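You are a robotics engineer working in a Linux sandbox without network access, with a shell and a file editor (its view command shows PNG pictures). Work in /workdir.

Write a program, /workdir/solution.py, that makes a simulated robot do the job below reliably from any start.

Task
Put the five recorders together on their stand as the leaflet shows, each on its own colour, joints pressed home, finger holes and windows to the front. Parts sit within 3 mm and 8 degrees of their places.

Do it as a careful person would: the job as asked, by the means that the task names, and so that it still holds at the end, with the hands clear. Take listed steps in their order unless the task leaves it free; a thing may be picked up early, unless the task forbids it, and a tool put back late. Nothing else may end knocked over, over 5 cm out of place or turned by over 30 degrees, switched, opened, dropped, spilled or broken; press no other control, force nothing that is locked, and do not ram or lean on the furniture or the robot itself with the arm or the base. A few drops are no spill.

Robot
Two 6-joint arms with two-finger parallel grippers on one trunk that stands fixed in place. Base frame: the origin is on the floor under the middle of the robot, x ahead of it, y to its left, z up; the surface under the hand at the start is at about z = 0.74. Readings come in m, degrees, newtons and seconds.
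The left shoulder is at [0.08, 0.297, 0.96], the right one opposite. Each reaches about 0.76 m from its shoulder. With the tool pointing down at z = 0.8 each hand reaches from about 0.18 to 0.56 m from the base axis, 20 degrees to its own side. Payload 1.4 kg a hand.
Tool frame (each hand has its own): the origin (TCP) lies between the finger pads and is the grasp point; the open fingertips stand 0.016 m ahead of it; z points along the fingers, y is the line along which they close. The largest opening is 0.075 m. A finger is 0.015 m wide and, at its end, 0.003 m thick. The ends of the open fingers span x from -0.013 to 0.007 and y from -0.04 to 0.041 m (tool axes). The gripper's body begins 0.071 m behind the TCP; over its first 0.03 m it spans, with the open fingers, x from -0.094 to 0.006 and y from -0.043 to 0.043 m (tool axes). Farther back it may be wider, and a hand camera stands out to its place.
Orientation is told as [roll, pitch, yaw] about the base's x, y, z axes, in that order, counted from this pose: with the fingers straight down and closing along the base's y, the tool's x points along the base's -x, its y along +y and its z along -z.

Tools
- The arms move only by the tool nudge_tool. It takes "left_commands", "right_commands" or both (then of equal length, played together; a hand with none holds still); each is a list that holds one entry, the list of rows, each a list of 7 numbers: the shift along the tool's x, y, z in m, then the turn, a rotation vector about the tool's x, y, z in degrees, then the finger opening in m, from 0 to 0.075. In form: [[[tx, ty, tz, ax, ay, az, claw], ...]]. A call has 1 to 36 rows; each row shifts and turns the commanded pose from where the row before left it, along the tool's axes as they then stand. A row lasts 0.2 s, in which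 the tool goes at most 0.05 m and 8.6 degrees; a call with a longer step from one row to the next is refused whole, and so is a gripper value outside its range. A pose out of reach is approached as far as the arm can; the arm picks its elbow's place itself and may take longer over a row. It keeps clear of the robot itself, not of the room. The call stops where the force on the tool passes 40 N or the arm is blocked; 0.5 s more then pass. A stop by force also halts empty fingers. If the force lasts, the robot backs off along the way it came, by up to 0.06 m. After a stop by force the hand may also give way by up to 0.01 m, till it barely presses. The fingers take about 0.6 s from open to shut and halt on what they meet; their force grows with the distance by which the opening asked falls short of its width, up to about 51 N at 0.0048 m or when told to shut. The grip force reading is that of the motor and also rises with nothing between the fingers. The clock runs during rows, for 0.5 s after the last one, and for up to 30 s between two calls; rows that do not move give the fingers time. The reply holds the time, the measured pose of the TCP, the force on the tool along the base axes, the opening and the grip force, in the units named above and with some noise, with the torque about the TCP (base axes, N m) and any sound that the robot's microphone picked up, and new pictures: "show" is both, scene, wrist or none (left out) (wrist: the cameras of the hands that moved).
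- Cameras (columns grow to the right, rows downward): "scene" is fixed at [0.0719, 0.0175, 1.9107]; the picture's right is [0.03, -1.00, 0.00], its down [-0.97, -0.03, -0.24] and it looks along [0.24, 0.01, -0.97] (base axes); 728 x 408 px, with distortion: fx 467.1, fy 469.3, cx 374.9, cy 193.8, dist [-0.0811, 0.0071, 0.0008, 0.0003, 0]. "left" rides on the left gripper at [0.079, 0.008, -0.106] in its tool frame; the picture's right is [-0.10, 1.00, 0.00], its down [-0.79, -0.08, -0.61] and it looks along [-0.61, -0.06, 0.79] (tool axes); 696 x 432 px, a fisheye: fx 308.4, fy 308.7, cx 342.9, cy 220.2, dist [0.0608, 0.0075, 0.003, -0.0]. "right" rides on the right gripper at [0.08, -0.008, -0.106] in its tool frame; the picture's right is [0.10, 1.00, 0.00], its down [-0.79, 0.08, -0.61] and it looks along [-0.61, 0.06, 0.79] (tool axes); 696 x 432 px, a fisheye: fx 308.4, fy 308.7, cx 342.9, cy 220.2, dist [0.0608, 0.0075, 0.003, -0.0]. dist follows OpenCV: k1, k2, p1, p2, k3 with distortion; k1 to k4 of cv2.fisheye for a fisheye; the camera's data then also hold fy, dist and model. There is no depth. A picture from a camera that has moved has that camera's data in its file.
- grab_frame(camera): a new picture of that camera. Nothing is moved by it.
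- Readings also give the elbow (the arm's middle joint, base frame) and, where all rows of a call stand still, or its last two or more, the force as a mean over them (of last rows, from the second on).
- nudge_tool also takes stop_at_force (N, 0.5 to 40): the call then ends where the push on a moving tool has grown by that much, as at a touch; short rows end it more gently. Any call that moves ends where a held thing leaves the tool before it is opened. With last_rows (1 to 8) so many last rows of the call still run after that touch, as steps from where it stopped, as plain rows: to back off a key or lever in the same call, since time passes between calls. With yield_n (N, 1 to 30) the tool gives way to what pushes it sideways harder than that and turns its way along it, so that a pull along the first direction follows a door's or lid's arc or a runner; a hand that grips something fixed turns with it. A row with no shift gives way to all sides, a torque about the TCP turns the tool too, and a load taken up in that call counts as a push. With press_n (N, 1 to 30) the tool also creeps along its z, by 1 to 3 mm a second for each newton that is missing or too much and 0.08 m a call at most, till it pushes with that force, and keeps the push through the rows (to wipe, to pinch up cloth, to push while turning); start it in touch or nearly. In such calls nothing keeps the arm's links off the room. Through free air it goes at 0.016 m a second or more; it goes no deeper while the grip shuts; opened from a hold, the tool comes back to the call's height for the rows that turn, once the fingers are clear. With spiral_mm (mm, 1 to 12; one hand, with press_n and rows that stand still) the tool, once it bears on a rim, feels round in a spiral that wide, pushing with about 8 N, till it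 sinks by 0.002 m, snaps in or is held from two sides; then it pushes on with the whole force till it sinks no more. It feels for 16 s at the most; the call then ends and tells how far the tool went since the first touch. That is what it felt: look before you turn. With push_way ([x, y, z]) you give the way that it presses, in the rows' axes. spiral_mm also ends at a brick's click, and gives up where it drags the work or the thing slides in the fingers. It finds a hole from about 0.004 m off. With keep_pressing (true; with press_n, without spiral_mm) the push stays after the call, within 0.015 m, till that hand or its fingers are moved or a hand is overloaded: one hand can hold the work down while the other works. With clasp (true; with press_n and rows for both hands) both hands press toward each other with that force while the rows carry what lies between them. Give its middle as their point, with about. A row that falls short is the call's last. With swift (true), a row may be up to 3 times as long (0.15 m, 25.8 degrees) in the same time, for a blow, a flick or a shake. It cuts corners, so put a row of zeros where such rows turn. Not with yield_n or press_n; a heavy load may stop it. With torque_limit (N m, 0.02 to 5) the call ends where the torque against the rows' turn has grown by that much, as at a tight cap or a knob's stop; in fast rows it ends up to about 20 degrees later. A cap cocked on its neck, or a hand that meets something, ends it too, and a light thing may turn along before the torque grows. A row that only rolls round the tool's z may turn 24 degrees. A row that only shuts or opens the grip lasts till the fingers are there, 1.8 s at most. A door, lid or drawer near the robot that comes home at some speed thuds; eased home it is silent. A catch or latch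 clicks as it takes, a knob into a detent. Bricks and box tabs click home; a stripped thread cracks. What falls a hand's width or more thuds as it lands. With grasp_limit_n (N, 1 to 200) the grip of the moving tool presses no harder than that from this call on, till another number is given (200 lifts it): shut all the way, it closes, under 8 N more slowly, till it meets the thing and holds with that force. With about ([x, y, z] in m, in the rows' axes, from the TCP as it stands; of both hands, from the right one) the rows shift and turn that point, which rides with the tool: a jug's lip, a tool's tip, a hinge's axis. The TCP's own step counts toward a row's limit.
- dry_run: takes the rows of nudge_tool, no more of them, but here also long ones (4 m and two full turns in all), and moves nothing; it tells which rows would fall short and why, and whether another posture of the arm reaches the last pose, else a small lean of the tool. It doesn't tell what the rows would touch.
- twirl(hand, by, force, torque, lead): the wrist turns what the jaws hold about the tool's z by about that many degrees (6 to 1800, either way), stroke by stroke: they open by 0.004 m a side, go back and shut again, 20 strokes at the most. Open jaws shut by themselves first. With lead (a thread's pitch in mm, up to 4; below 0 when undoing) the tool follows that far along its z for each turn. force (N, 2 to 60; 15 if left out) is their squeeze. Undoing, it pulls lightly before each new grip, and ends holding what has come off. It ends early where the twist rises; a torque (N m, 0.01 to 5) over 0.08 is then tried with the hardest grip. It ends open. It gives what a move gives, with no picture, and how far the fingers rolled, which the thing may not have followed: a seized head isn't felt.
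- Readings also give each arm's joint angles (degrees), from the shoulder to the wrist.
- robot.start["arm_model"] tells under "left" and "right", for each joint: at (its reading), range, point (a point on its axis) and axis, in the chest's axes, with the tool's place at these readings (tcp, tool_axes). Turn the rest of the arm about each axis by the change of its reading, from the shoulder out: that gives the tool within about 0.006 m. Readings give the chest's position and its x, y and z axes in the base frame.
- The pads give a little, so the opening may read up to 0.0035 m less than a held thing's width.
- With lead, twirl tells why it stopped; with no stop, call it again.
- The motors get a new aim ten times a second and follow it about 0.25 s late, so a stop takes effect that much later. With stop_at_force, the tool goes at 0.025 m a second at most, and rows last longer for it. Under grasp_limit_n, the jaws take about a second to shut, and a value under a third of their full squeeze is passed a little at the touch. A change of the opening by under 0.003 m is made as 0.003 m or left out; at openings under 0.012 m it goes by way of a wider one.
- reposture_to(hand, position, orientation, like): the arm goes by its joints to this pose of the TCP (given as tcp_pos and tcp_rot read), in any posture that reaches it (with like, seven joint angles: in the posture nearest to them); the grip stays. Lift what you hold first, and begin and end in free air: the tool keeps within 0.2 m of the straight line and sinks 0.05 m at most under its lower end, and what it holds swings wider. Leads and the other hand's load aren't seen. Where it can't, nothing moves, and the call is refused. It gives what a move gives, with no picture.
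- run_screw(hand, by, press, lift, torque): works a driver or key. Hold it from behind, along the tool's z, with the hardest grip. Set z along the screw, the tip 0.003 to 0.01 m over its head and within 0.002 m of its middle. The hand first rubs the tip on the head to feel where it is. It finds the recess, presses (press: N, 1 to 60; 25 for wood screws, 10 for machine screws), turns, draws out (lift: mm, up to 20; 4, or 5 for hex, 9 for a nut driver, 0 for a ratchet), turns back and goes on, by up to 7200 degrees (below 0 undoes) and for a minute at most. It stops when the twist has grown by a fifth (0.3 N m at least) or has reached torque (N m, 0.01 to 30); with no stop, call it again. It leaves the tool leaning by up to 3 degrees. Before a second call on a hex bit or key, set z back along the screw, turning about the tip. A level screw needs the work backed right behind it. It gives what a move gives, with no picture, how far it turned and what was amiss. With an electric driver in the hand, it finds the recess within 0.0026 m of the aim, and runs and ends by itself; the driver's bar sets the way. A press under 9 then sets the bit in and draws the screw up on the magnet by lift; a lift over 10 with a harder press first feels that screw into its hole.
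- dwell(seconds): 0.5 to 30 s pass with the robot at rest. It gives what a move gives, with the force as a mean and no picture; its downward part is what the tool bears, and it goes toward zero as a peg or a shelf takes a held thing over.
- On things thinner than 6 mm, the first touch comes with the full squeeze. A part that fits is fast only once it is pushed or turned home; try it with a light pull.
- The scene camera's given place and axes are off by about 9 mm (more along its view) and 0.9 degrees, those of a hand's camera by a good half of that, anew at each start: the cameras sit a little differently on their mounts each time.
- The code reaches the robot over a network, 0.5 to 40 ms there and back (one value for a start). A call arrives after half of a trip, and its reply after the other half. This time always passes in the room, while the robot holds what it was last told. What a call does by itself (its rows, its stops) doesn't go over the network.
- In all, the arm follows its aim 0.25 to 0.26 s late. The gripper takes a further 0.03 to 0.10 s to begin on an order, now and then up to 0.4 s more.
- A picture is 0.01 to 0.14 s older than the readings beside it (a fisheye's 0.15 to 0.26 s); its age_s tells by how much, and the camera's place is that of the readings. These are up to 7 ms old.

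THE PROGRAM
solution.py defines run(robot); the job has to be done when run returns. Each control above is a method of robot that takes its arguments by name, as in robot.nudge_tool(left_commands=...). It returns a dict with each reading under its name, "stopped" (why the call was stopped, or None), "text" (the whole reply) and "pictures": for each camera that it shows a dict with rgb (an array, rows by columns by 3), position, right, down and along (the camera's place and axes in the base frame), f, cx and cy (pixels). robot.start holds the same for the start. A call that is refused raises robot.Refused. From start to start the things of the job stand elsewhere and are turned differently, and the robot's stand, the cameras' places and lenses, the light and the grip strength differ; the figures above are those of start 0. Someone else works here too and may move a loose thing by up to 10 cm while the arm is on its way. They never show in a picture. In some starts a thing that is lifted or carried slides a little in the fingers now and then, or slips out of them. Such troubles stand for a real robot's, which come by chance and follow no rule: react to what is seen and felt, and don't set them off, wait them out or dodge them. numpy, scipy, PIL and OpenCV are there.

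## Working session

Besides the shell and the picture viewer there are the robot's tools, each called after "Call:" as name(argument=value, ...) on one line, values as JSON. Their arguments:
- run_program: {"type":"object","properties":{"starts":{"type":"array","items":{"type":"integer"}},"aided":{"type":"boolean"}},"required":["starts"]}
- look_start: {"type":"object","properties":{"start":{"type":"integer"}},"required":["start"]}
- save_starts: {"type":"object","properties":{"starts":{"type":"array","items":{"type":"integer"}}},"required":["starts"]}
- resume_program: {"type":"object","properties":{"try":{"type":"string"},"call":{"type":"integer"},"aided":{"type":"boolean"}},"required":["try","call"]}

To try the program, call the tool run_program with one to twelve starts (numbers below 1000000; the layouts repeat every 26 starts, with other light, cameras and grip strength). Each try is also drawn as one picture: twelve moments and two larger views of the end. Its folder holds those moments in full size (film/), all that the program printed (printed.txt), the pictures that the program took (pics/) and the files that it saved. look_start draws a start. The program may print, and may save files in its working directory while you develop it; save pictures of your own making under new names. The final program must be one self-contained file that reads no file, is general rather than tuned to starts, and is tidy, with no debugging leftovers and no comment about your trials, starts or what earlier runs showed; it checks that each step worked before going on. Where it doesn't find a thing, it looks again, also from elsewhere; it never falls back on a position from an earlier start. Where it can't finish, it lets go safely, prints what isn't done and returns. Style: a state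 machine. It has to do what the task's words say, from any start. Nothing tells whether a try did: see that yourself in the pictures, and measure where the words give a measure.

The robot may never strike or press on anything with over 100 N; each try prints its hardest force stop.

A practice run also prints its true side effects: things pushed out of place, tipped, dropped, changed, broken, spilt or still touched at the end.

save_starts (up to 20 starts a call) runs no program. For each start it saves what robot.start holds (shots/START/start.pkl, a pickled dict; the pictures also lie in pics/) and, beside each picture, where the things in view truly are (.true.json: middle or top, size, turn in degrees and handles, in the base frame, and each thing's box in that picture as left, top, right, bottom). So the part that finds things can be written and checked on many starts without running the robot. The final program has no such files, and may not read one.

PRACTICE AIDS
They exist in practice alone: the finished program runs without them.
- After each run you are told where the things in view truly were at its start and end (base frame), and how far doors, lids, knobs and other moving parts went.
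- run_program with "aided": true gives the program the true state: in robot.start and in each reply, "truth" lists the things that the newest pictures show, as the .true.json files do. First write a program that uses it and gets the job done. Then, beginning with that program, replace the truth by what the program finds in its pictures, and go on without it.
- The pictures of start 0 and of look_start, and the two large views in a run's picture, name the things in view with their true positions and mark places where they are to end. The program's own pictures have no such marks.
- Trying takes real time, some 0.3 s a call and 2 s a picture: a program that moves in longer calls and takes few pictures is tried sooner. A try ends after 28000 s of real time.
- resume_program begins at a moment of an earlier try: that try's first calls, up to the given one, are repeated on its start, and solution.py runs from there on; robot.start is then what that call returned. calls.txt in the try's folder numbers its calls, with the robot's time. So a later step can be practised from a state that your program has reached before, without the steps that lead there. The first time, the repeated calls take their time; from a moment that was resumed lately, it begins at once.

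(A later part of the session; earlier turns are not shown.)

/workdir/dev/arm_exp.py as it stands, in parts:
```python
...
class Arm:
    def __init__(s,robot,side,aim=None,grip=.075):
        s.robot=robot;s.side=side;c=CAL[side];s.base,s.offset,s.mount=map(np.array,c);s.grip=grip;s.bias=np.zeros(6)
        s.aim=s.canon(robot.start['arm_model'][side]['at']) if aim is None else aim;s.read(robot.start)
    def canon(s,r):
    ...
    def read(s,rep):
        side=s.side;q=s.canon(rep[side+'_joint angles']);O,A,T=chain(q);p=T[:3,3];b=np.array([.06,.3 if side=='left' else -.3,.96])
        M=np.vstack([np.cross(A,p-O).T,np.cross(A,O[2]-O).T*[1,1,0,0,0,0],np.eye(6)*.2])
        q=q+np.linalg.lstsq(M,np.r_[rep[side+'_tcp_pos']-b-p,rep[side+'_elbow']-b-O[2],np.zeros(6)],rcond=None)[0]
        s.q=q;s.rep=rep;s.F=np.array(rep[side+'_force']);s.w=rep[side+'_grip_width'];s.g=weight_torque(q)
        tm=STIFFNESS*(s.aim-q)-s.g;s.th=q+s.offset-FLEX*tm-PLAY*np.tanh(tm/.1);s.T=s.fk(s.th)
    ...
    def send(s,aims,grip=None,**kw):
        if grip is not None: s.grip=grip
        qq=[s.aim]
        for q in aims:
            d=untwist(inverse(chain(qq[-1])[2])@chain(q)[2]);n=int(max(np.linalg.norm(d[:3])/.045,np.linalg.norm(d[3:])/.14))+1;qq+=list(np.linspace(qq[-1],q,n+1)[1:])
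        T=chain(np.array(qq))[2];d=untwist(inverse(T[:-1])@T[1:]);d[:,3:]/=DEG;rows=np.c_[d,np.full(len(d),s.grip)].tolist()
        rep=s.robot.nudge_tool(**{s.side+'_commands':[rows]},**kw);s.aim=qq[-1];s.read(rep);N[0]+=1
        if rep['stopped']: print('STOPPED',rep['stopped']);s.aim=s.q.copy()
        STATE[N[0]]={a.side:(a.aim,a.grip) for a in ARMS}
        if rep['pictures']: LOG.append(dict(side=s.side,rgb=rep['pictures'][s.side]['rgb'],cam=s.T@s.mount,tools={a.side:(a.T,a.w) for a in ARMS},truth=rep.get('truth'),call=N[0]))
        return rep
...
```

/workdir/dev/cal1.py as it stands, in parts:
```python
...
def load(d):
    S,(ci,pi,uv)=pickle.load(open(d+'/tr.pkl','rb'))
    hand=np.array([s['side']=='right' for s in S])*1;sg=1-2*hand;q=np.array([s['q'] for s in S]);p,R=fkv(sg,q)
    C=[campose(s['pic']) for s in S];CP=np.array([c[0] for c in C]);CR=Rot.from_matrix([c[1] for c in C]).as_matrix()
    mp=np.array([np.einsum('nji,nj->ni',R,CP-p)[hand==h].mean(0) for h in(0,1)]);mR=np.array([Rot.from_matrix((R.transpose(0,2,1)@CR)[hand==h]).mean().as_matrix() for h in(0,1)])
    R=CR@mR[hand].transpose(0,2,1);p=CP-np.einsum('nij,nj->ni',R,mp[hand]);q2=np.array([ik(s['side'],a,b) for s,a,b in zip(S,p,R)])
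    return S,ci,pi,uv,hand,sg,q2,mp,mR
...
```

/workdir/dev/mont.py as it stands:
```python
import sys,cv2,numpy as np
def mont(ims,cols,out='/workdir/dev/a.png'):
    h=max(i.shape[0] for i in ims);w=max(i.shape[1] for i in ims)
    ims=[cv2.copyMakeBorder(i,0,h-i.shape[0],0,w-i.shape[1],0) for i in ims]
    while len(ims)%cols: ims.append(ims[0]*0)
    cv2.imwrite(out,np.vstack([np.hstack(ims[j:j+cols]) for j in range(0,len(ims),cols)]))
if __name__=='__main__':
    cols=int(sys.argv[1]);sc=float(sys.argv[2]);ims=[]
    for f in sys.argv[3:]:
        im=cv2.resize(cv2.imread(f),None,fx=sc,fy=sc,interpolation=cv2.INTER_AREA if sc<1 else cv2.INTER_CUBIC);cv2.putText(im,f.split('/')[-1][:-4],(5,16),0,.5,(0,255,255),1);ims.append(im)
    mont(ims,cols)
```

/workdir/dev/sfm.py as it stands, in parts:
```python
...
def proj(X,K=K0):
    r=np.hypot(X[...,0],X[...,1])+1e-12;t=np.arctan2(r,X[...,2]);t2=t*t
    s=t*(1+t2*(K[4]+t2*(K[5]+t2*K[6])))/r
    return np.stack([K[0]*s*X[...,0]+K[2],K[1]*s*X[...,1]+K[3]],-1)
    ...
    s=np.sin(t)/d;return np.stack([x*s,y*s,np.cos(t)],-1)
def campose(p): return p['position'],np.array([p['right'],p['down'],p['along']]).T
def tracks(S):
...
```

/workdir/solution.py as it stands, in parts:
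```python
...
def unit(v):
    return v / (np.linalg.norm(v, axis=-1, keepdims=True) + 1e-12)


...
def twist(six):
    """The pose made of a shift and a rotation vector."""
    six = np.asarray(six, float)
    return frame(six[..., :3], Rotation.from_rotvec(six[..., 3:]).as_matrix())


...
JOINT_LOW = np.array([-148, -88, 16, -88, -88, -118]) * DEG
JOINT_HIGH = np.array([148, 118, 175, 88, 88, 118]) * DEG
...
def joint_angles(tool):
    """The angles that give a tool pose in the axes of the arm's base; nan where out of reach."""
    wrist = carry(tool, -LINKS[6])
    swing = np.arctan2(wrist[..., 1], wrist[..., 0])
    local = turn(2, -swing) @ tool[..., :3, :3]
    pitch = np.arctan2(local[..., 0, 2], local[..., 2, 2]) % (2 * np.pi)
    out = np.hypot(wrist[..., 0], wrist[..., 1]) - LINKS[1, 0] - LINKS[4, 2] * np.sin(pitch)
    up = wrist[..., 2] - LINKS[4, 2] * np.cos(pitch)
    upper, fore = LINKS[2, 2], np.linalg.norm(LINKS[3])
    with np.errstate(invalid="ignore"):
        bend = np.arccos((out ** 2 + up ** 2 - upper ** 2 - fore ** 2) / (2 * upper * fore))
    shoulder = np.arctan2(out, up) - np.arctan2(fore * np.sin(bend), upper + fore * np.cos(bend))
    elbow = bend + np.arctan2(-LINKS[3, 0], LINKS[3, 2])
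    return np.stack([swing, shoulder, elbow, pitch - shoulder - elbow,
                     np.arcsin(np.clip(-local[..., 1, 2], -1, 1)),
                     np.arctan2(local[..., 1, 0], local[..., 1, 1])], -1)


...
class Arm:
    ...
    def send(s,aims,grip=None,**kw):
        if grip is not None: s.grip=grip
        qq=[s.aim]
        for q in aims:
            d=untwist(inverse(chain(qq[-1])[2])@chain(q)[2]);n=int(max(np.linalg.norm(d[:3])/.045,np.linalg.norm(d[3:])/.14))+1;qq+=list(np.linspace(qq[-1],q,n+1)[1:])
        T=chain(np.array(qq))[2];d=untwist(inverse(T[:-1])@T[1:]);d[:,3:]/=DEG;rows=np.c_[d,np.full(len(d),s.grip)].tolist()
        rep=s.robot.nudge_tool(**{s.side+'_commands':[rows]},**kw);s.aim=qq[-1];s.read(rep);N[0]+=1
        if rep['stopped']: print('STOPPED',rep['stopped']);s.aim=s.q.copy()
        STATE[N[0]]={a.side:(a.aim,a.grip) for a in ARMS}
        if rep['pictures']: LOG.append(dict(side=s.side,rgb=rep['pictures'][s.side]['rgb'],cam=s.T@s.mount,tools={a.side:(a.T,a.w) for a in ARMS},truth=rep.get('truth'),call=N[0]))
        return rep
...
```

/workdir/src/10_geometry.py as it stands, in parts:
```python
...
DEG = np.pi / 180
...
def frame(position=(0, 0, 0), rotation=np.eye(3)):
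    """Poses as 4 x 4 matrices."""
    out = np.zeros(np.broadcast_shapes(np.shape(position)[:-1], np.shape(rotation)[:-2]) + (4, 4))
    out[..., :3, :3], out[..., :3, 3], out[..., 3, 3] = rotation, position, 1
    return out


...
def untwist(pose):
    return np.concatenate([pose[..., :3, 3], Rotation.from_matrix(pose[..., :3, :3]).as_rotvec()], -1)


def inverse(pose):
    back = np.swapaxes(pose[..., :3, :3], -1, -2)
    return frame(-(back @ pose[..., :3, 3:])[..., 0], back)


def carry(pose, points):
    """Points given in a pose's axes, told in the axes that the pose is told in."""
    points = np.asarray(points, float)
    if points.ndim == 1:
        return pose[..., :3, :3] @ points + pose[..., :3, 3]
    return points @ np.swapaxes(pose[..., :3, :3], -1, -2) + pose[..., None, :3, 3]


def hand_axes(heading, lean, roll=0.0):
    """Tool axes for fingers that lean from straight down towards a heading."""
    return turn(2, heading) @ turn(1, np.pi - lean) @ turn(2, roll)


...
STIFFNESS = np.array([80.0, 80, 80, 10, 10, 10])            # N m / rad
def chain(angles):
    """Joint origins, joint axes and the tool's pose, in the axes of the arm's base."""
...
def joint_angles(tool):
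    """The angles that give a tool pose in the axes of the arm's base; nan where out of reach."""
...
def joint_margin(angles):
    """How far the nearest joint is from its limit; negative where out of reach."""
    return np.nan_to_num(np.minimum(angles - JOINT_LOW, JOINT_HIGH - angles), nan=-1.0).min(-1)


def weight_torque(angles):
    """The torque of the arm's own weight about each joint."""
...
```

Call:
run_program(starts=[0], aided=true)

```text
start 0: the program ran to its end; ended at 191 s after 149 calls; force stops 0; side effects: recorder red middle is still touched; picture: runs/013_start0/film.png
truly, at the start (base frame, m): red recorder foot middle [0.559, 0.145, 0.765], turned -79.0 degrees; cream recorder foot middle [0.329, -0.451, 0.773], turned 69.0 degrees; brown recorder foot middle [0.582, -0.168, 0.773], turned 125.0 degrees; blue recorder foot middle [0.235, 0.277, 0.773], turned 35.0 degrees; green recorder foot middle [0.248, -0.316, 0.765], turned -128.0 degrees; red recorder body middle [0.376, -0.283, 0.817], turned -46.0 degrees; red recorder head middle [0.258, 0.206, 0.753], turned 20.0 degrees; cream recorder body middle [0.419, -0.218, 0.835], turned -83.0 degrees; cream recorder head middle [0.46, 0.338, 0.755], turned 111.0 degrees; brown recorder body middle [0.487, -0.329, 0.835], turned -38.0 degrees; brown recorder head middle [0.317, 0.098, 0.755], turned 82.0 degrees; blue recorder body middle [0.453, -0.274, 0.835], turned -68.0 degrees; blue recorder head middle [0.504, 0.53, 0.755], turned 74.0 degrees; green recorder body middle [0.411, -0.339, 0.817], turned -30.0 degrees; green recorder head middle [0.309, 0.391, 0.753], turned -79.0 degrees; drying board middle [0.423, -0.292, 0.762], turned -58.0 degrees
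truly, at the end (base frame, m): red recorder foot middle [0.45, 0.198, 0.789], turned -66.0 degrees; cream recorder foot middle [0.329, -0.451, 0.773], turned 69.0 degrees; brown recorder foot middle [0.582, -0.168, 0.773], turned 125.0 degrees; blue recorder foot middle [0.235, 0.277, 0.773], turned 35.0 degrees; green recorder foot middle [0.248, -0.316, 0.765], turned -128.0 degrees; red recorder body middle [0.45, 0.196, 0.876], turned 5.0 degrees; red recorder head middle [0.258, 0.206, 0.753], turned 20.0 degrees; cream recorder body middle [0.419, -0.219, 0.835], turned -83.0 degrees; cream recorder head middle [0.46, 0.338, 0.755], turned 111.0 degrees; brown recorder body middle [0.487, -0.329, 0.835], turned -38.0 degrees; brown recorder head middle [0.317, 0.098, 0.755], turned 82.0 degrees; blue recorder body middle [0.453, -0.274, 0.835], turned -68.0 degrees; blue recorder head middle [0.504, 0.53, 0.755], turned 74.0 degrees; green recorder body middle [0.411, -0.339, 0.817], turned -30.0 degrees; green recorder head middle [0.309, 0.391, 0.753], turned -79.0 degrees; recorder stand middle [0.45, 0.05, 0.773], turned -90.0 degrees
] F [-3.5 -0.2 -0.3] w 0.021 (451, 197, 794, -65, 0)
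70 [-3, 0, 0] tcp [452.1 199.6 808.6] F [ 2.1 -0.6 -1.5] w 0.021 (449, 198, 794, -65, 1)
71 [0, 0, -2] tcp [451.7 198.5 808.4] F [ 1.2 -0.3  0. ] w 0.021 (449, 198, 794, -65, 1)
72 open tcp [450.4 198.2 807.7] F [ 0.4 -0.1  1.1] w 0.0449 (450, 198, 789, -73, 0)
74 up tcp [452.6 198.7 848.2] F [ 0.6  0.  -4.8] w 0.0449 (450, 198, 789, -73, 0)
84 shut tcp [ 377.  -281.5  849. ] F [ 0.6 -1.5 -0.3] w 0.0185 (376, -284, 817, -46, 1)
85 up tcp [ 375.5 -281.8  946.2] F [-0.9  1.6 -3.4] w 0.0185 (373, -285, 915, -45, 1)
91 over tcp [450.4 197.9 917.1] F [6.9 8.4 0.4] w 0.0183 (449, 195, 887, 5, 0) (450, 198, 789, -73, 0)
trim 2 [0.2 0.5] 94 j1 (0, 1) tcp [450.9 200.8 903.5] F [-1.3 -1.5  1.6] w 0.0183 (450, 197, 873, 5, 0) (450, 197, 790, -73, 1)
95 F tcp [450.7 200.5 902.5] F [-2.1 -2.5  0.2] w 0.0183 (449, 196, 872, 5, 1) (450, 197, 790, -72, 3)
96 F tcp [451.  200.2 902. ] F [1.1 2.5 3.6] w 0.0183 (449, 196, 871, 5, 0) (450, 197, 790, -72, 4)
trim 5 [ 1.1 -0.3] 105 j1 (0, -2) tcp [452.  201.5 900.9] F [-1.3 -2.   1. ] w 0.0183 (451, 197, 871, 5, 1) (450, 197, 790, -67, 2)
trim 5 [-0.5 -0. ] 112 j1 (2, 0) tcp [453.9 203.4 905.8] F [0.1 1.5 4.1] w 0.0183 (453, 200, 876, 5, 1) (450, 198, 790, -67, 2)
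113 F tcp [453.  204.3 906.1] F [1.2 1.5 2.9] w 0.0183 (453, 199, 876, 5, 1) (450, 198, 790, -67, 1)
114 F tcp [453.9 203.6 906.4] F [4.6 6.  8.4] w 0.0183 (453, 199, 876, 5, 1) (450, 198, 789, -67, 1)
trim 5 [0.8 0.2] 123 j1 (-3, 0) tcp [449.6 201.4 905.7] F [-5.9 -9.5  0.5] w 0.0183 (448, 198, 876, 5, 1) (450, 198, 789, -67, 0)
124 F tcp [449.8 201.7 905.8] F [-3.8 -6.   1.1] w 0.0183 (448, 198, 876, 5, 1) (450, 198, 789, -67, 0)
125 F tcp [449.1 202.2 906.1] F [-0.2 -0.4  5.1] w 0.0183 (448, 198, 876, 5, 1) (450, 198, 789, -67, 0)
trim 5 [0.5 0.6] 134 j1 (0, 3) tcp [450.5 204.3 903.7] F [-2.5 -6.2  2. ] w 0.0183 (450, 200, 874, 6, 0) (450, 199, 789, -68, 1)
135 F tcp [449.9 202.2 902.3] F [-0.8 -1.8  0.1] w 0.0183 (448, 198, 872, 6, 1) (449, 198, 790, -66, 3)
136 F tcp [449.5 201.9 900.1] F [2.  1.7 2.3] w 0.0183 (448, 197, 870, 6, 1) (449, 197, 790, -65, 3)
trim 5 [2.1 1.5] 145 j1 (0, -4) tcp [451.2 199.5 905.6] F [-5.9 -8.7  1. ] w 0.0183 (451, 195, 876, 4, 1) (450, 198, 789, -66, 0)
146 F tcp [452.7 198.7 906. ] F [-2.4 -4.6  1.8] w 0.0183 (451, 195, 876, 4, 1) (450, 198, 789, -66, 0)
147 F tcp [452.1 199.3 906.2] F [-3.7 -4.7  3.8] w 0.0183 (451, 195, 876, 4, 1) (450, 198, 789, -66, 0)
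time 259.5396089553833
```

```bash
cd /workdir; head -n -20 runs/013_start0/printed.txt
```

```text
8 shut tcp [558.9 144.9 781.6] F [ 2.8 -2.  -0.5] w 0.022 (558, 142, 766, -78, 0)
12 over tcp [448.6 196.9 850.4] F [-0.6 -2.   2.5] w 0.022 (447, 194, 835, -73, 0)
trim 4 [-0.4  0.2] 17 j1 (0, 2) tcp [451.6 201.1 836. ] F [-1.4 -0.5  2.8] w 0.022 (450, 199, 820, -72, 2)
18 F tcp [451.4 200.  836.3] F [-0.3 -0.4  1.2] w 0.022 (450, 199, 820, -72, 2)
19 F tcp [451.  200.9 835.6] F [1.1 0.4 2.6] w 0.022 (449, 199, 820, -72, 2)
trim 3 [ 0.3 -0.2] 25 j1 (0, -3) tcp [450.9 199.1 833.6] F [-0.8  0.1  2.9] w 0.022 (450, 197, 818, -73, 0)
trim 3 [-0.6 -0.1] 30 j1 (3, 0) tcp [456.1 201.  837.6] F [-6.   1.4  4.6] w 0.0218 (455, 198, 823, -71, 0)
31 F tcp [456.6 199.4 837.9] F [0.6 0.4 1.2] w 0.0218 (455, 198, 823, -71, 0)
32 F tcp [456.6 199.2 838.2] F [0.5 0.6 3.2] w 0.0218 (455, 198, 823, -71, 0)
trim 1 [-0.6 -0. ] 36 j1 (-4, 0) tcp [448.9 200.6 837.7] F [-4.6  0.9  6.5] w 0.0216 (446, 198, 823, -69, 2)
37 F tcp [449.  200.5 837.8] F [-1.4  0.6  3.1] w 0.0216 (446, 198, 823, -69, 2)
38 F tcp [449.6 201.9 837.8] F [-1.2  1.   3.9] w 0.0216 (446, 198, 823, -69, 2)
trim 5 [-1.3 -0.1] 47 j1 (0, 4) tcp [451.3 201.5 834.8] F [-4.4  0.7  2.3] w 0.0216 (449, 199, 820, -69, 1)
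48 F tcp [451.2 200.7 834.6] F [0.1 0.7 0.5] w 0.0216 (449, 199, 820, -69, 1)
49 F tcp [451.6 201.1 834.9] F [-1.  -0.3  3.6] w 0.0216 (449, 199, 820, -69, 1)
trim 1 [-0.2  0.3] 53 j1 (0, -5) tcp [454.7 196.2 836.9] F [-3.3  0.4  5.1] w 0.0211 (452, 194, 823, -66, 1)
54 F tcp [455.2 197.7 837.2] F [-1.3  0.6  3.1] w 0.0211 (452, 194, 823, -66, 1)
55 F tcp [455.  195.9 837. ] F [-0.1 -0.2  4.3] w 0.0211 (452, 194, 823, -66, 1)
trim 5 [ 1.5 -1. ] 64 j1 tcp [451.7 200.2 834.5] F [-3.2  2.1  3.5] w 0.021 (449, 198, 820, -65, 2)
65 down tcp [452.5 200.6 820.7] F [-0.4 -0.8  4.4] w 0.021 (450, 198, 806, -65, 1)
66 down tcp [451.9 199.8 808.3] F [0.4 1.4 3.2] w 0.021 (450, 198, 794, -65, 1)
67 [0, 2, 0] tcp [451.9 200.4 808.3] F [-1.6 -1.8 -0.6] w 0.021 (450, 198, 794, -65, 1)
68 [0, -2, 0] tcp [451.9 199.8 808.5] F [-1.5  2.2 -1. ] w 0.021 (450, 198, 794, -65, 1)
69 [3, 0, 0] tcp [452.5 200.1 808.8] F [-3.5 -0.2 -0.3] w 0.021 (451, 197, 794, -65, 0)
70 [-3, 0, 0] tcp [452.1 199.6 808.6] F [ 2.1 -0.6 -1.5] w 0.021 (449, 198, 794, -65, 1)
71 [0, 0, -2] tcp [451.7 198.5 808.4] F [ 1.2 -0.3  0. ] w 0.021 (449, 198, 794, -65, 1)
72 open tcp [450.4 198.2 807.7] F [ 0.4 -0.1  1.1] w 0.0449 (450, 198, 789, -73, 0)
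74 up tcp [452.6 198.7 848.2] F [ 0.6  0.  -4.8] w 0.0449 (450, 198, 789, -73, 0)
```

```bash
cd /workdir/dev
python3 mont.py 6 0.45 $(for i in 1 2 3 4 5 6 7 8 9 10 11 12 13 14 15 16 17 18 19 20 21 22 23 24; do echo ../shots/$i/pics/000_left.png; done)
```

```text
(no output)
```

View /workdir/dev/a.png

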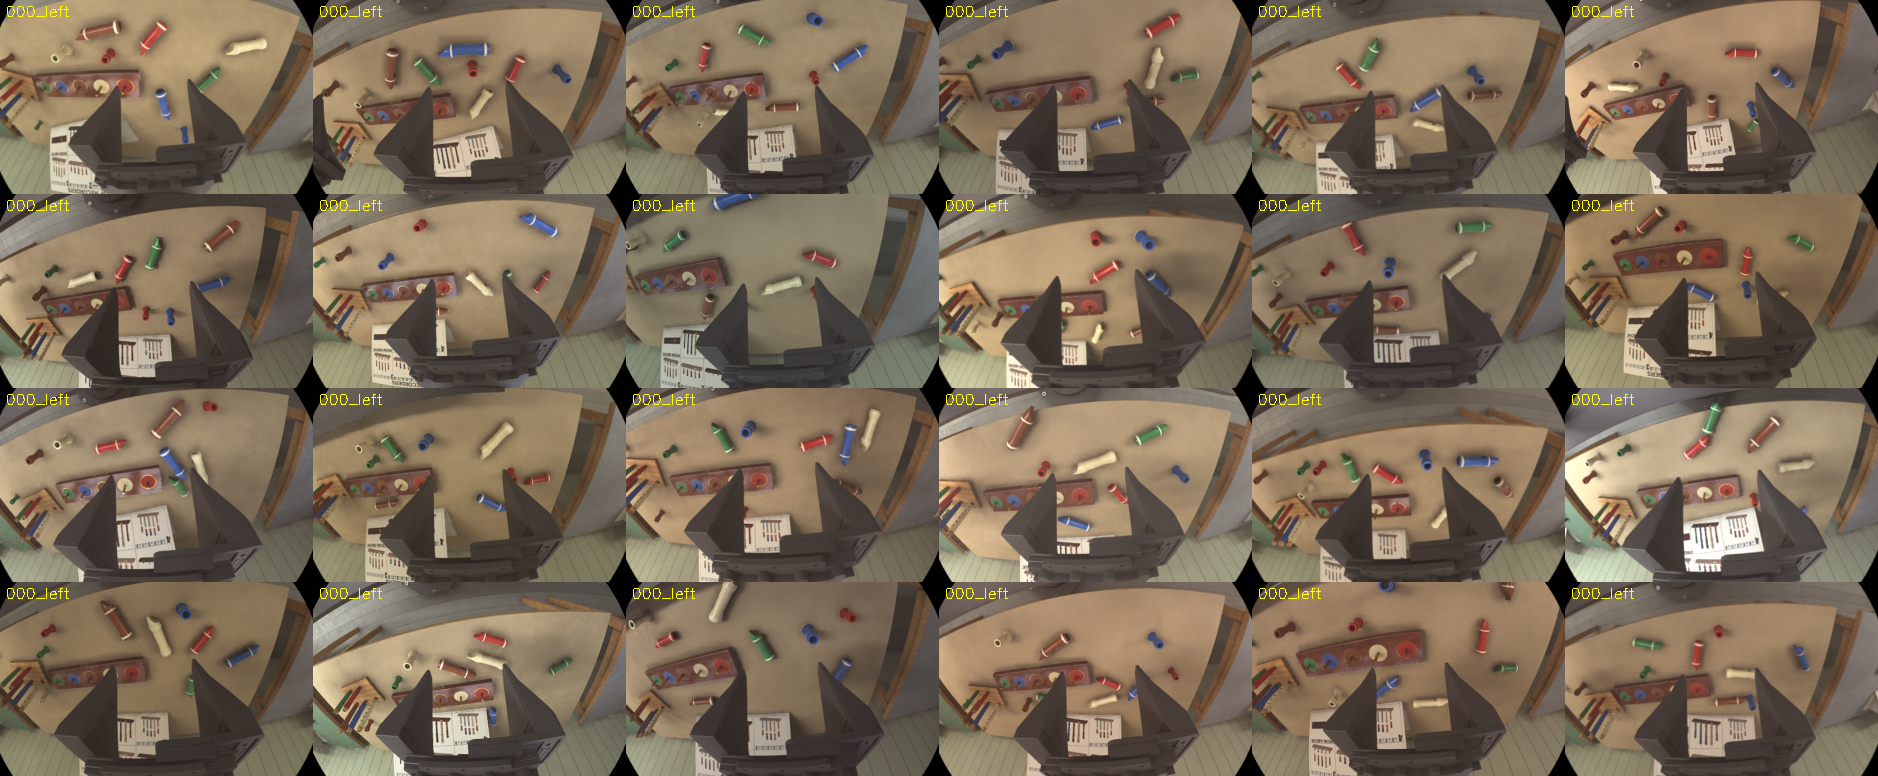

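```bash
cd /workdir/src; cat > 20_arm.py <<'E'


# ---------------------------------------------------------------------- arms

FLEX = np.array([0.035, 0.035, 0.035, 0.3, 0.35, 0.3]) * DEG      # per N m, between motor and link
BACKLASH = np.array([0.15, 0.05, 0.05, 0.08, 0.12, 0.14]) * DEG
FRICTION = np.array([0.45, 0.65, 1.05, 1.05, 0.9, 0.9]) * DEG     # lead at which a joint slides
FRICTION_BY_LOAD = np.array([0, 0.1, 0, 0.2, 0, 0]) * DEG         # per N m
ROW_SHIFT, ROW_TURN, ROWS = 0.045, 8 * DEG, 36
AJAR = 0.014                                                      # opening that hides least from the camera


def hand_model():
    """The hand as groups of balls (x, y, z, radius), with the side to which each group opens."""
    ribs = [(0.0135, -0.005, 0.0015, 2), (0.006, -0.012, 0.003, 2), (-0.003, -0.020, 0.004, 3),
            (-0.013, -0.029, 0.0055, 4), (-0.025, -0.040, 0.007, 4), (-0.040, -0.058, 0.0095, 5),
            (-0.061, -0.092, 0.013, 6)]
    finger = np.array([(x, radius, z, radius) for z, back, radius, count in ribs
                       for x in np.linspace(back + 0.8 * radius, 0.0065 - 0.6 * radius, count)])
    rails = [(x, y, -0.089, 0.021) for x in (-0.079, -0.044, -0.009) for y in (-0.033, -0.011, 0.011, 0.033)]
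    motor = [(-0.044, 0, z, 0.036) for z in (-0.125, -0.15, -0.175, -0.195)]
    camera = [(x, 0, -0.118, 0.011) for x in (0, 0.02, 0.04, 0.06)] + [(0.083, 0, -0.115, 0.025)]
    return [(finger, 1), (finger * [1, -1, 1, 1], -1), (np.array(rails), 0), (np.array(motor), 0),
            (np.array(camera), 0)]


HAND = np.vstack([balls for balls, _ in hand_model()])
HAND_SIDE = np.concatenate([[side] * len(balls) for balls, side in hand_model()])
LIMB_STEPS = np.linspace(0, 1, 6)[:, None]
ARM_RADII = np.concatenate([HAND[:, 3], [0.042] * 2, [0.052] * 6, [0.045] * 6])
ARM_GROUPS = np.repeat(np.arange(8), [len(balls) for balls, _ in hand_model()] + [2, 6, 6])


class Arm:
    """One arm: where it truly is, as far as calibration tells, and what it was last told."""

    def __init__(self, side, start):
        self.side, self.sign = side, 1 if side == "left" else -1
        self.shoulder = np.array([0.06, 0.3 * self.sign, 0.96])
        self.base = frame(self.shoulder)
        self.offset, self.flex, self.backlash = np.zeros(6), FLEX, BACKLASH
        self.aim = self.plain_angles(start["arm_model"][side]["at"])
        self.opening = start[side + "_grip_width"]
        self.extra_lead = np.zeros((2, 6))                        # learnt, for falling and rising angles
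        picture = start["pictures"][side]
        axes = Rotation.from_matrix(np.column_stack([picture[k] for k in ("right", "down", "along")]))
        self.mount = inverse(self.pose(self.aim)) @ frame(picture["position"], axes.as_matrix())
        self.lens = np.array([picture["f"], picture["fy"], picture["cx"], picture["cy"], *picture["dist"][:3]])
        self.read(start)

    def plain_angles(self, degrees):
        angles = np.array(degrees)[[0, 1, 3, 4, 5, 6]] * DEG - [0, 0, 0, 0, np.pi / 2, 0]
        return angles * [-self.sign, 1, 1, 1, -self.sign, -self.sign]

    def read(self, reply):
        """Takes in a reply; the tool's and the elbow's places sharpen the rounded joint readings."""
        rough = self.plain_angles(reply[self.side + "_joint angles"])
        origins, axes, tool = chain(rough)
        rates = np.vstack([np.cross(axes, tool[:3, 3] - origins).T,
                           np.cross(axes, origins[2] - origins).T * [1, 1, 0, 0, 0, 0], 0.2 * np.eye(6)])
        gaps = np.r_[reply[self.side + "_tcp_pos"] - self.shoulder - tool[:3, 3],
                     reply[self.side + "_elbow"] - self.shoulder - origins[2], np.zeros(6)]
        self.reading = rough + np.linalg.lstsq(rates, gaps, rcond=None)[0]
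        self.width = reply[self.side + "_grip_width"]

    @property
    def torque(self):
        return STIFFNESS * (self.aim - self.reading) - weight_torque(self.reading)

    def link_shift(self, torque):
        """How far the links stand from what the motors read."""
        return self.offset - self.flex * torque - self.backlash * np.tanh(torque / 0.1)

    @property
    def angles(self):
        return self.reading + self.link_shift(self.torque)

    @property
    def tool(self):
        return self.pose(self.angles)

    def pose(self, angles):
        return self.base @ chain(angles)[2]

    def solve(self, tool):
        return joint_angles(inverse(self.base) @ tool)

    def rates(self, angles, point):
        """How fast a point that rides with the tool moves with each joint (3 x 6)."""
        origins, axes, _ = chain(angles)
        return np.swapaxes(np.cross(axes @ self.base[:3, :3].T, point[..., None, :] - carry(self.base, origins)), -1, -2)

    def balls(self, angles, opening):
        """Middles of the balls that enclose hand and arm."""
        origins, _, tool = chain(angles)
        at = np.moveaxis(origins[..., None, :], -3, 0)
        hand = carry(tool, HAND[:, :3] + np.outer(HAND_SIDE, Y) * opening / 2)
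        limbs = [at[3], (at[3] + at[4]) / 2, at[2] + (at[3] - at[2]) * LIMB_STEPS * 0.85,
                 at[1] + (at[2] - at[1]) * LIMB_STEPS]
        return carry(self.base, np.concatenate([hand] + limbs, -2))

    def lead(self, angles, way):
        """How far the aim must run ahead for each joint to slide (way = 1 or -1) or to rest (between)."""
        friction = FRICTION + FRICTION_BY_LOAD * np.abs(weight_torque(angles))
        return self.extra_lead.mean(0) + way * (friction + np.diff(self.extra_lead, axis=0)[0] / 2)

    def aim_at(self, angles, lead):
        return angles - self.link_shift(STIFFNESS * lead - weight_torque(angles)) + lead

    def aims_along(self, path):
        """Aims that draw the joints along a path in spite of their friction."""
        at, aims = self.angles, []
        middle = self.lead(at, 0)
        way = np.clip((self.aim - self.reading - middle) / (self.lead(at, 1) - middle), -0.7, 0.7)
        for angles in path:
            moves = np.abs(angles - at) > 0.06 * DEG
            way, at = np.where(moves, np.sign(angles - at), way), np.where(moves, angles, at)
            aims.append(self.aim_at(at, self.lead(at, way)))
        return aims

    def aim_to_push(self, angles, force):
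        """The aim at which the tool stays where it is and exerts a force."""
        torque = force @ self.rates(angles, self.pose(angles)[..., :3, 3])
        return self.aim_at(angles, self.lead(angles, 0) + torque / STIFFNESS)

    def learn_lead(self, last_stretch):
        """Learns from the lead that is left after a free move."""
        way = np.sign(last_stretch)
        surprise = np.clip(self.aim - self.reading - self.lead(self.angles, way), -0.6 * DEG, 0.6 * DEG)
        self.extra_lead[(way > 0) * 1, np.arange(6)] += 0.25 * surprise * (np.abs(last_stretch) > 2 * DEG)

    def rows(self, aims):
        """Rows for nudge_tool that lead the command through these aims, and the aim after each row."""
        stations = [self.aim]
        for aim in aims:
            step = untwist(inverse(chain(stations[-1])[2]) @ chain(aim)[2])
            count = int(max(np.linalg.norm(step[:3]) / ROW_SHIFT, np.linalg.norm(step[3:]) / ROW_TURN)) + 1
            stations += list(np.linspace(stations[-1], aim, count + 1)[1:])
        tools = chain(np.array(stations))[2]
        steps = untwist(inverse(tools[:-1]) @ tools[1:]) / [1, 1, 1, DEG, DEG, DEG]
        return [step + [float(self.opening)] for step in steps.tolist()], stations[1:]
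E
cd ../dev; cat > lib.py <<'E'
import glob,pickle,sys,time,os
for f in sorted(glob.glob('/workdir/src/[0-9]*.py')): exec(compile(open(f).read(),f,'exec'))
from mont import mont
from lay import truth
np.set_printoptions(suppress=True,linewidth=220,precision=2)
def start(i): return pickle.load(open(f'/workdir/shots/{i}/start.pkl','rb'))
E
cat > poses.py <<'E'
from lib import *
from sfm import proj
rng=np.random.default_rng(0);A=Arm('left',start(0));print(untwist(A.mount))
n=6000
C=np.c_[rng.integers(4,12,n)*.05,rng.integers(2,13,n)*.05,rng.integers(20,24,n)*.05,rng.integers(-9,7,n)*10,rng.integers(0,8,n)*10,rng.integers(-3,4,n)*10]
T=frame(C[:,:3],hand_axes(*(C[:,3:].T*DEG)));q=A.solve(T);ok=joint_margin(q)>8*DEG;C,T,q=C[ok],T[ok],q[ok];B=A.balls(q,AJAR)
ok=((B[...,2]-ARM_RADII)[:,:-6].min(1)>.965)&((B[...,1]-ARM_RADII).min(1)>.04)&((B[...,0]+ARM_RADII).max(1)<.6);C,T,q=C[ok],T[ok],q[ok];print(len(C))
cam=T@A.mount
G=np.stack(np.meshgrid(np.arange(.19,.8,.04),np.arange(-.04,.64,.04),[.76]),-1).reshape(-1,3)
def vis(P):
    u=proj(carry(inverse(cam),P));return (u[...,1]>10)&(abs(u[...,0]-343)<300)&(u[...,1]<np.minimum(160+abs(u[...,0]-343)*.9,330))
V=vis(G);D=G-cam[:,None,:3,3];d=np.linalg.norm(D,axis=-1);u=D/d[...,None]
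I=(np.eye(3)-u[...,None]*u[...,None,:])*(V/d**3)[...,None,None]
F=np.array([[.72,y,z] for y in(-.1,.03,.15) for z in(.8,.95)]+[[.45,y,.765] for y in(-.1,.15)]);leaf=vis(F).mean(1)
O,Ax,_=chain(q);P=cam[:,:3,3]-A.shoulder;J=np.concatenate([np.cross(Ax,P[:,None]-O)*3,Ax],-1).transpose(0,2,1)
R=cam[:,:3,:3];Zr=0*R;sk=np.cross(np.eye(3),P[:,None]).transpose(0,2,1);E=Zr+np.eye(3)
J=np.concatenate([J,np.block([[3*R,Zr],[Zr,R]]),np.block([[3*E,3*sk],[Zr,E]])],-1);H=J.transpose(0,2,1)@J*(.15+leaf)[:,None,None]
def score(sel):
    c=np.linalg.inv(I[sel].sum(0)+I+np.eye(3)*.5);h=np.linalg.slogdet(H[sel].sum(0)+H+1e-3*np.eye(18))[1]
    return np.log(np.sqrt((np.trace(c,axis1=2,axis2=3)**2).mean(1)))-h/18
sel=[]
for k in range(14): sel.append(score(sel).argmin())
for k in range(28): sel.pop(0);sel.append(score(sel).argmin())
dist=np.abs(q[sel][:,None]-q[sel]).max(-1);best=min((rng.permutation(14) for _ in range(1)),key=len)
cost=lambda o:dist[o[:-1],o[1:]].sum()+np.abs(q[sel][o[0]]-A.aim).max()
for _ in range(20000):
    i,j=sorted(rng.integers(0,15,2));o=best.copy();o[i:j]=o[i:j][::-1]
    if cost(o)<cost(best)+.02: best=o
sel=np.array(sel)[best];print(np.c_[C[sel],np.degrees(q[sel]).round(),leaf[sel]]);print(V[sel].sum(0).reshape(17,-1).T);print([tuple(float(round(x,2)) if i<3 else int(x) for i,x in enumerate(c)) for c in C[sel]])
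for a,b in zip(sel,sel[1:]):
    B=A.balls(np.linspace(q[a],q[b],20),AJAR);print(np.array([(B[...,2]-ARM_RADII)[:,:-6].min(),(B[...,1]-ARM_RADII).min(),(B[...,0]+ARM_RADII).max()]),end='')
print([ (start(i)['left_tcp_pos'],start(i)['right_tcp_pos']) for i in range(0,26,5)], min(start(i)['right_tcp_pos'][2] for i in range(26)),[start(i)['chest position'] for i in range(0,26,5)])
E
python3 poses.py
```

```text
[ 0.08  0.01 -0.11 -0.49 -0.55  1.6 ]
2013
[[  0.2    0.35   1.15  10.    50.    10.    30.   -45.    99.    78.    15.    23.     1.  ]
 [  0.2    0.5    1.   -30.     0.   -20.    46.    -1.   101.    80.     0.    56.     0.25]
 [  0.25   0.55   1.   -20.    30.   -10.    61.     7.    93.    75.    30.    70.     0.88]
 [  0.35   0.6    1.   -20.    40.     0.    56.    24.    74.    71.    39.    72.     1.  ]
 [  0.5    0.6    1.05 -30.    60.    30.    47.    45.    38.    75.    58.    95.     1.  ]
 [  0.5    0.6    1.    10.    50.    30.    37.    23.    84.    26.    21.    48.     0.5 ]
 [  0.55   0.25   1.   -70.    40.    10.     2.    42.    45.    78.    38.    77.     0.88]
 [  0.45   0.15   1.   -70.    20.    20.   -20.    24.    70.    72.    15.    68.     0.75]
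 [  0.2    0.15   1.   -20.    30.    30.   -61.   -28.   123.    61.   -19.    -7.     0.75]
 [  0.5    0.35   1.    60.    20.   -20.     6.    32.    59.    78.   -16.   -73.     0.  ]
 [  0.55   0.15   1.    20.    40.   -20.   -21.    31.    66.    51.   -25.   -54.     0.5 ]
 [  0.3    0.15   1.    20.    10.   -30.   -28.    -2.   101.    74.    -7.   -77.     0.88]
 [  0.25   0.15   1.    30.    40.     0.   -56.   -11.   113.    75.   -40.   -85.     1.  ]
 [  0.2    0.1    1.   -10.    60.   -30.   -83.   -34.   137.    49.   -56.   -88.     0.75]]
[[ 4  4  4  3  3  3  4  3  3  2  2  2  4  4  4  4  4]
 [ 4  4  4  5  4  4  4  3  3  3  3  4  4  4  4  4  4]
 [ 4  5  5  5  6  5  4  4  5  5  4  5  5  4  4  4  4]
 [ 6  6  5  6  6  7  5  5  6  6  6  5  4  4  5  5  5]
 [ 6  8  8  8  8  8  8  6  6  6  6  6  4  4  5  5  5]
 [ 9 10 10 10 10 10  8  8  7  5  5  6  6  6  4  5  5]
 [ 9 10 10 11 11 10  8  6  6  5  6  6  6  5  5  4  4]
 [10 10 11 11 11  9  8  7  6  5  7  7  7  7  6  5  6]
 [11 11 11 10 10  9  8  8  7  8  7  8  8  7  6  6  6]
 [11 10 10 10 10  9  8  8  8  9 10  9  9  8  7  6  6]
 [10 10 10 10 10  9  8 10  9  9 10 10  8  8  8  7  6]
 [10 10 10 10 11 10 10 10  9 10 10  9  9  8  8  8  7]
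 [10 10 11 11 11 11 10 10  9 10  9  9  9  8  8  8  8]
 [11 11 11 12 12 11 10 10 10  9  9  8  9  8  8  8  8]
 [11 11 12 12 12 11 10  9  9  9  9  8  8  8  8  8  8]
 [12 12 12 12 12 11  9 10  9  9  9  8  8  7  7  8  8]]
[(0.2, 0.35, 1.15, 10, 50, 10), (0.2, 0.5, 1.0, -30, 0, -20), (0.25, 0.55, 1.0, -20, 30, -10), (0.35, 0.6, 1.0, -20, 40, 0), (0.5, 0.6, 1.05, -30, 60, 30), (0.5, 0.6, 1.0, 10, 50, 30), (0.55, 0.25, 1.0, -70, 40, 10), (0.45, 0.15, 1.0, -70, 20, 20), (0.2, 0.15, 1.0, -20, 30, 30), (0.5, 0.35, 1.0, 60, 20, -20), (0.55, 0.15, 1.0, 20, 40, -20), (0.3, 0.15, 1.0, 20, 10, -30), (0.25, 0.15, 1.0, 30, 40, 0), (0.2, 0.1, 1.0, -10, 60, -30)]
[0.98 0.16 0.3 ][0.98 0.26 0.31][0.98 0.27 0.39][0.98 0.27 0.52][0.98 0.27 0.52][0.98 0.21 0.6 ][0.98 0.08 0.59][0.98 0.04 0.49][0.98 0.06 0.55][0.98 0.05 0.59][0.98 0.05 0.58][0.98 0.05 0.38][0.97 0.06 0.29][([0.295, 0.262, 1.0105], [0.3035, -0.3852, 0.9773]), ([0.2992, 0.2996, 0.9795], [0.3034, -0.3833, 0.9755]), ([0.2724, 0.292, 0.9791], [0.3144, -0.3524, 0.9794]), ([0.2875, 0.2745, 1.0046], [0.3034, -0.3854, 0.9772]), ([0.2887, 0.176, 1.0117], [0.292, -0.4115, 0.9761]), ([0.3155, 0.2427, 0.9797], [0.2904, -0.4182, 1.0005])] 0.9746 [[0.0001, -0.0, 0.9602], [-0.0002, -0.0001, 0.9599], [-0.0001, 0.0001, 0.9598], [0.0001, 0.0001, 0.96], [-0.0001, 0.0001, 0.9601], [-0.0001, -0.0002, 0.9599]]
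```

```bash
cd /workdir/src; cat > 25_rig.py <<'E'


class Hitch(Exception):
    """A step did not go as planned."""


class Rig:
    """Both arms and the link to the robot."""

    def __init__(self, robot):
        self.robot = robot
        self.arms = [Arm("left", robot.start), Arm("right", robot.start)]

    def other(self, arm):
        return self.arms[arm is self.arms[0]]

    def drive(self, aims, show="none"):
        """Plays a list of aims for each arm given, together; returns the last reply."""
        plans = {arm: arm.rows(way) for arm, way in aims.items()}
        length = max(len(rows) for rows, _ in plans.values())
        for rows, stations in plans.values():
            stations += stations[-1:] * (length - len(rows))
            rows += [[0.0] * 6 + rows[-1][6:]] * (length - len(rows))
        for first in range(0, length, ROWS):
            commands = {arm.side + "_commands": [rows[first:first + ROWS]] for arm, (rows, _) in plans.items()}
            reply = self.robot.nudge_tool(**commands, show=show if first + ROWS >= length else "none")
            for arm, (_, stations) in plans.items():
                arm.aim = stations[first:first + ROWS][-1]
            self.read(reply)
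            fault = reply["stopped"] or next((k for k in reply if "out of reach" in k or "would meet" in k), None)
            if fault:
                for arm in plans:
                    self.anchor(arm)
                raise Hitch(fault)
        return reply

    def read(self, reply):
        for arm in self.arms:
            arm.read(reply)

    def anchor(self, arm):
        """Sets the command to a known pose, after the robot has changed it by itself."""
        arm.aim = np.clip(arm.reading, JOINT_LOW + DEG, JOINT_HIGH - DEG)
        tool = chain(arm.aim)[2]
        angles = Rotation.from_matrix(tool[:3, :3] @ hand_axes(0.0, 0.0).T).as_euler("xyz", degrees=True)
        try:
            self.read(self.robot.reposture_to(hand=arm.side, position=(arm.shoulder + tool[:3, 3]).tolist(),
                                              orientation=angles.tolist()))
        except self.robot.Refused:
            arm.aim = arm.reading

    def glide(self, routes):
        """Moves arms through free air by way of the given joint angles, easing in and out."""
        aims, last_stretch = {}, {}
        for arm, route in routes.items():
            corners = np.array([arm.angles, *route])
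            fine = np.vstack([np.linspace(a, b, 20) for a, b in zip(corners, corners[1:])])
            tools = arm.pose(fine)
            steps = np.linalg.norm(untwist(inverse(tools[:-1]) @ tools[1:]).reshape(-1, 2, 3), axis=2)
            clock = np.r_[0, np.cumsum((steps / [ROW_SHIFT, ROW_TURN]).max(1) + 1e-9)]
            count = int(clock[-1] * 1.05) + 3
            pace = np.minimum(np.minimum(np.arange(1, count + 1), np.arange(count, 0, -1)), 3)
            ticks = np.cumsum(pace) / pace.sum() * clock[-1]
            path = list(np.column_stack([np.interp(ticks, clock, joint) for joint in fine.T]))
            aims[arm], last_stretch[arm] = arm.aims_along(path + path[-1:] * 2), corners[-1] - corners[-2]
        self.drive(aims)
        for arm in routes:
            arm.learn_lead(last_stretch[arm])

    def slide(self, arm, tool, pace=0.012):
        """Moves the tool in a straight line, by so much a row."""
        step = untwist(inverse(arm.tool) @ tool)
        count = int(max(np.linalg.norm(step[:3]) / pace, np.linalg.norm(step[3:]) / (4 * DEG))) + 1
        self.follow(arm, arm.solve(arm.tool @ twist(np.outer(np.arange(1, count + 1) / count, step))))

    def follow(self, arm, path):
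        """Moves through joint angles, one set a row, and lets the arm settle."""
        if joint_margin(np.array(path)).min() < 2 * DEG:
            raise Hitch("out of reach")
        self.drive({arm: arm.aims_along([*path, path[-1], path[-1]])})

    def jaws(self, arm, opening):
        arm.opening = opening
        self.drive({arm: [arm.aim] * 2})

    def look(self, *arms):
        """A view from the camera of each of these arms."""
        pictures = self.drive({arm: [arm.aim] for arm in arms}, show="wrist")["pictures"]
        return [View(pictures[arm.side]["rgb"], arm, self.arms) for arm in arms]
E
cat > 30_view.py <<'E'


# --------------------------------------------------------------------- views

def fisheye(points, lens):
    """Pixels of points given in the camera's axes."""
    off = np.hypot(points[..., 0], points[..., 1]) + 1e-12
    angle = np.arctan2(off, points[..., 2])
    square = angle * angle
    scale = angle * (1 + square * (lens[4] + square * (lens[5] + square * lens[6]))) / off
    return points[..., :2] * scale[..., None] * lens[:2] + lens[2:4]


def sight_lines(pixels, lens):
    flat = (pixels - lens[2:4]) / lens[:2]
    angle = bent = np.linalg.norm(flat, axis=-1, keepdims=True)
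    for _ in range(10):
        angle = bent / (1 + angle ** 2 * (lens[4] + angle ** 2 * (lens[5] + angle ** 2 * lens[6])))
    return np.concatenate([unit(flat) * np.sin(angle), np.cos(angle)], -1)


class View:
    def __init__(self, rgb, arm, arms):
        self.rgb, self.arm = rgb, arm
        self.states = {each: (each.reading, each.torque, each.width) for each in arms}
E
cd ../dev; cat > exp9.py <<'E'
import pickle,time
TOUR=[(0.2, 0.35, 1.15, 10, 50, 10), (0.2, 0.5, 1.0, -30, 0, -20), (0.25, 0.55, 1.0, -20, 30, -10), (0.35, 0.6, 1.0, -20, 40, 0), (0.5, 0.6, 1.05, -30, 60, 30), (0.5, 0.6, 1.0, 10, 50, 30), (0.55, 0.25, 1.0, -70, 40, 10), (0.45, 0.15, 1.0, -70, 20, 20), (0.2, 0.15, 1.0, -20, 30, 30), (0.2, 0.1, 1.0, -10, 60, -30),(0.25, 0.15, 1.0, 30, 40, 0), (0.3, 0.15, 1.0, 20, 10, -30),(0.55, 0.15, 1.0, 20, 40, -20),(0.5, 0.35, 1.0, 60, 20, -20)]
def run(robot):
    rig=Rig(robot);views=[];t=time.time()
    for k in range(14):
        routes={}
        for arm in rig.arms:
            x,y,z,h,l,r=TOUR[k*arm.sign];arm.opening=AJAR
            routes[arm]=[arm.solve(frame((x,y*arm.sign,z),hand_axes(h*DEG*arm.sign,l*DEG,r*DEG*arm.sign)))]
        try: rig.glide(routes)
        except Hitch as e: print(k,e)
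        views+=rig.look(*rig.arms)
    pickle.dump(([(v.rgb,v.arm.side,list(v.states.values())) for v in views],robot.start),open('tour.pkl','wb'))
    print([np.degrees(a.extra_lead).round(1).tolist() for a in rig.arms],int(time.time()-t))
E
cat ../src/[0-3]*.py exp9.py > ../solution.py
```

```text
(no output)
```

Call:
run_program(starts=[1], aided=true)

```text
start 1: the program ran to its end; ended at 50 s after 28 calls; force stops 0; side effects: none; picture: runs/014_start1/film.png
truly, at the start (base frame, m): red recorder foot middle [0.356, 0.115, 0.765], turned -21.0 degrees; cream recorder foot middle [0.334, -0.017, 0.773], turned -27.0 degrees; brown recorder foot middle [0.327, -0.278, 0.773], turned -156.0 degrees; blue recorder foot middle [0.661, 0.348, 0.773], turned 21.0 degrees; green recorder foot middle [0.673, -0.341, 0.765], turned 173.0 degrees; red recorder body middle [0.423, -0.27, 0.817], turned -94.0 degrees; red recorder head middle [0.317, 0.224, 0.753], turned 140.0 degrees; cream recorder body middle [0.499, -0.258, 0.835], turned -131.0 degrees; cream recorder head middle [0.318, 0.471, 0.755], turned 107.0 degrees; brown recorder body middle [0.463, -0.383, 0.835], turned -86.0 degrees; brown recorder head middle [0.291, 0.092, 0.755], turned 96.0 degrees; blue recorder body middle [0.481, -0.321, 0.835], turned -116.0 degrees; blue recorder head middle [0.531, 0.262, 0.755], turned -166.0 degrees; green recorder body middle [0.405, -0.333, 0.817], turned -78.0 degrees; green recorder head middle [0.429, 0.39, 0.753], turned -35.0 degrees; drying board middle [0.447, -0.311, 0.762], turned -106.0 degrees
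truly, at the end (base frame, m): red recorder foot middle [0.356, 0.115, 0.765], turned -21.0 degrees; cream recorder foot middle [0.334, -0.017, 0.773], turned -27.0 degrees; brown recorder foot middle [0.327, -0.278, 0.773], turned -156.0 degrees; blue recorder foot middle [0.661, 0.348, 0.773], turned 21.0 degrees; green recorder foot middle [0.673, -0.341, 0.765], turned 173.0 degrees; red recorder body middle [0.423, -0.27, 0.817], turned -94.0 degrees; red recorder head middle [0.317, 0.224, 0.753], turned 140.0 degrees; cream recorder body middle [0.499, -0.258, 0.835], turned -131.0 degrees; cream recorder head middle [0.318, 0.471, 0.755], turned 107.0 degrees; brown recorder body middle [0.463, -0.383, 0.835], turned -86.0 degrees; brown recorder head middle [0.291, 0.092, 0.755], turned 96.0 degrees; blue recorder body middle [0.481, -0.321, 0.835], turned -116.0 degrees; blue recorder head middle [0.531, 0.262, 0.755], turned -166.0 degrees; green recorder body middle [0.405, -0.333, 0.817], turned -78.0 degrees; green recorder head middle [0.429, 0.39, 0.753], turned -35.0 degrees; drying board middle [0.447, -0.311, 0.762], turned -106.0 degrees
[[[-0.2, 0.0, -0.1, -0.1, -0.1, -0.1], [0.0, -0.1, -0.1, -0.1, 0.2, -0.1]], [[0.1, -0.2, -0.2, -0.2, 0.1, 0.1], [0.1, 0.0, -0.3, 0.2, -0.0, -0.1]]] 53
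```

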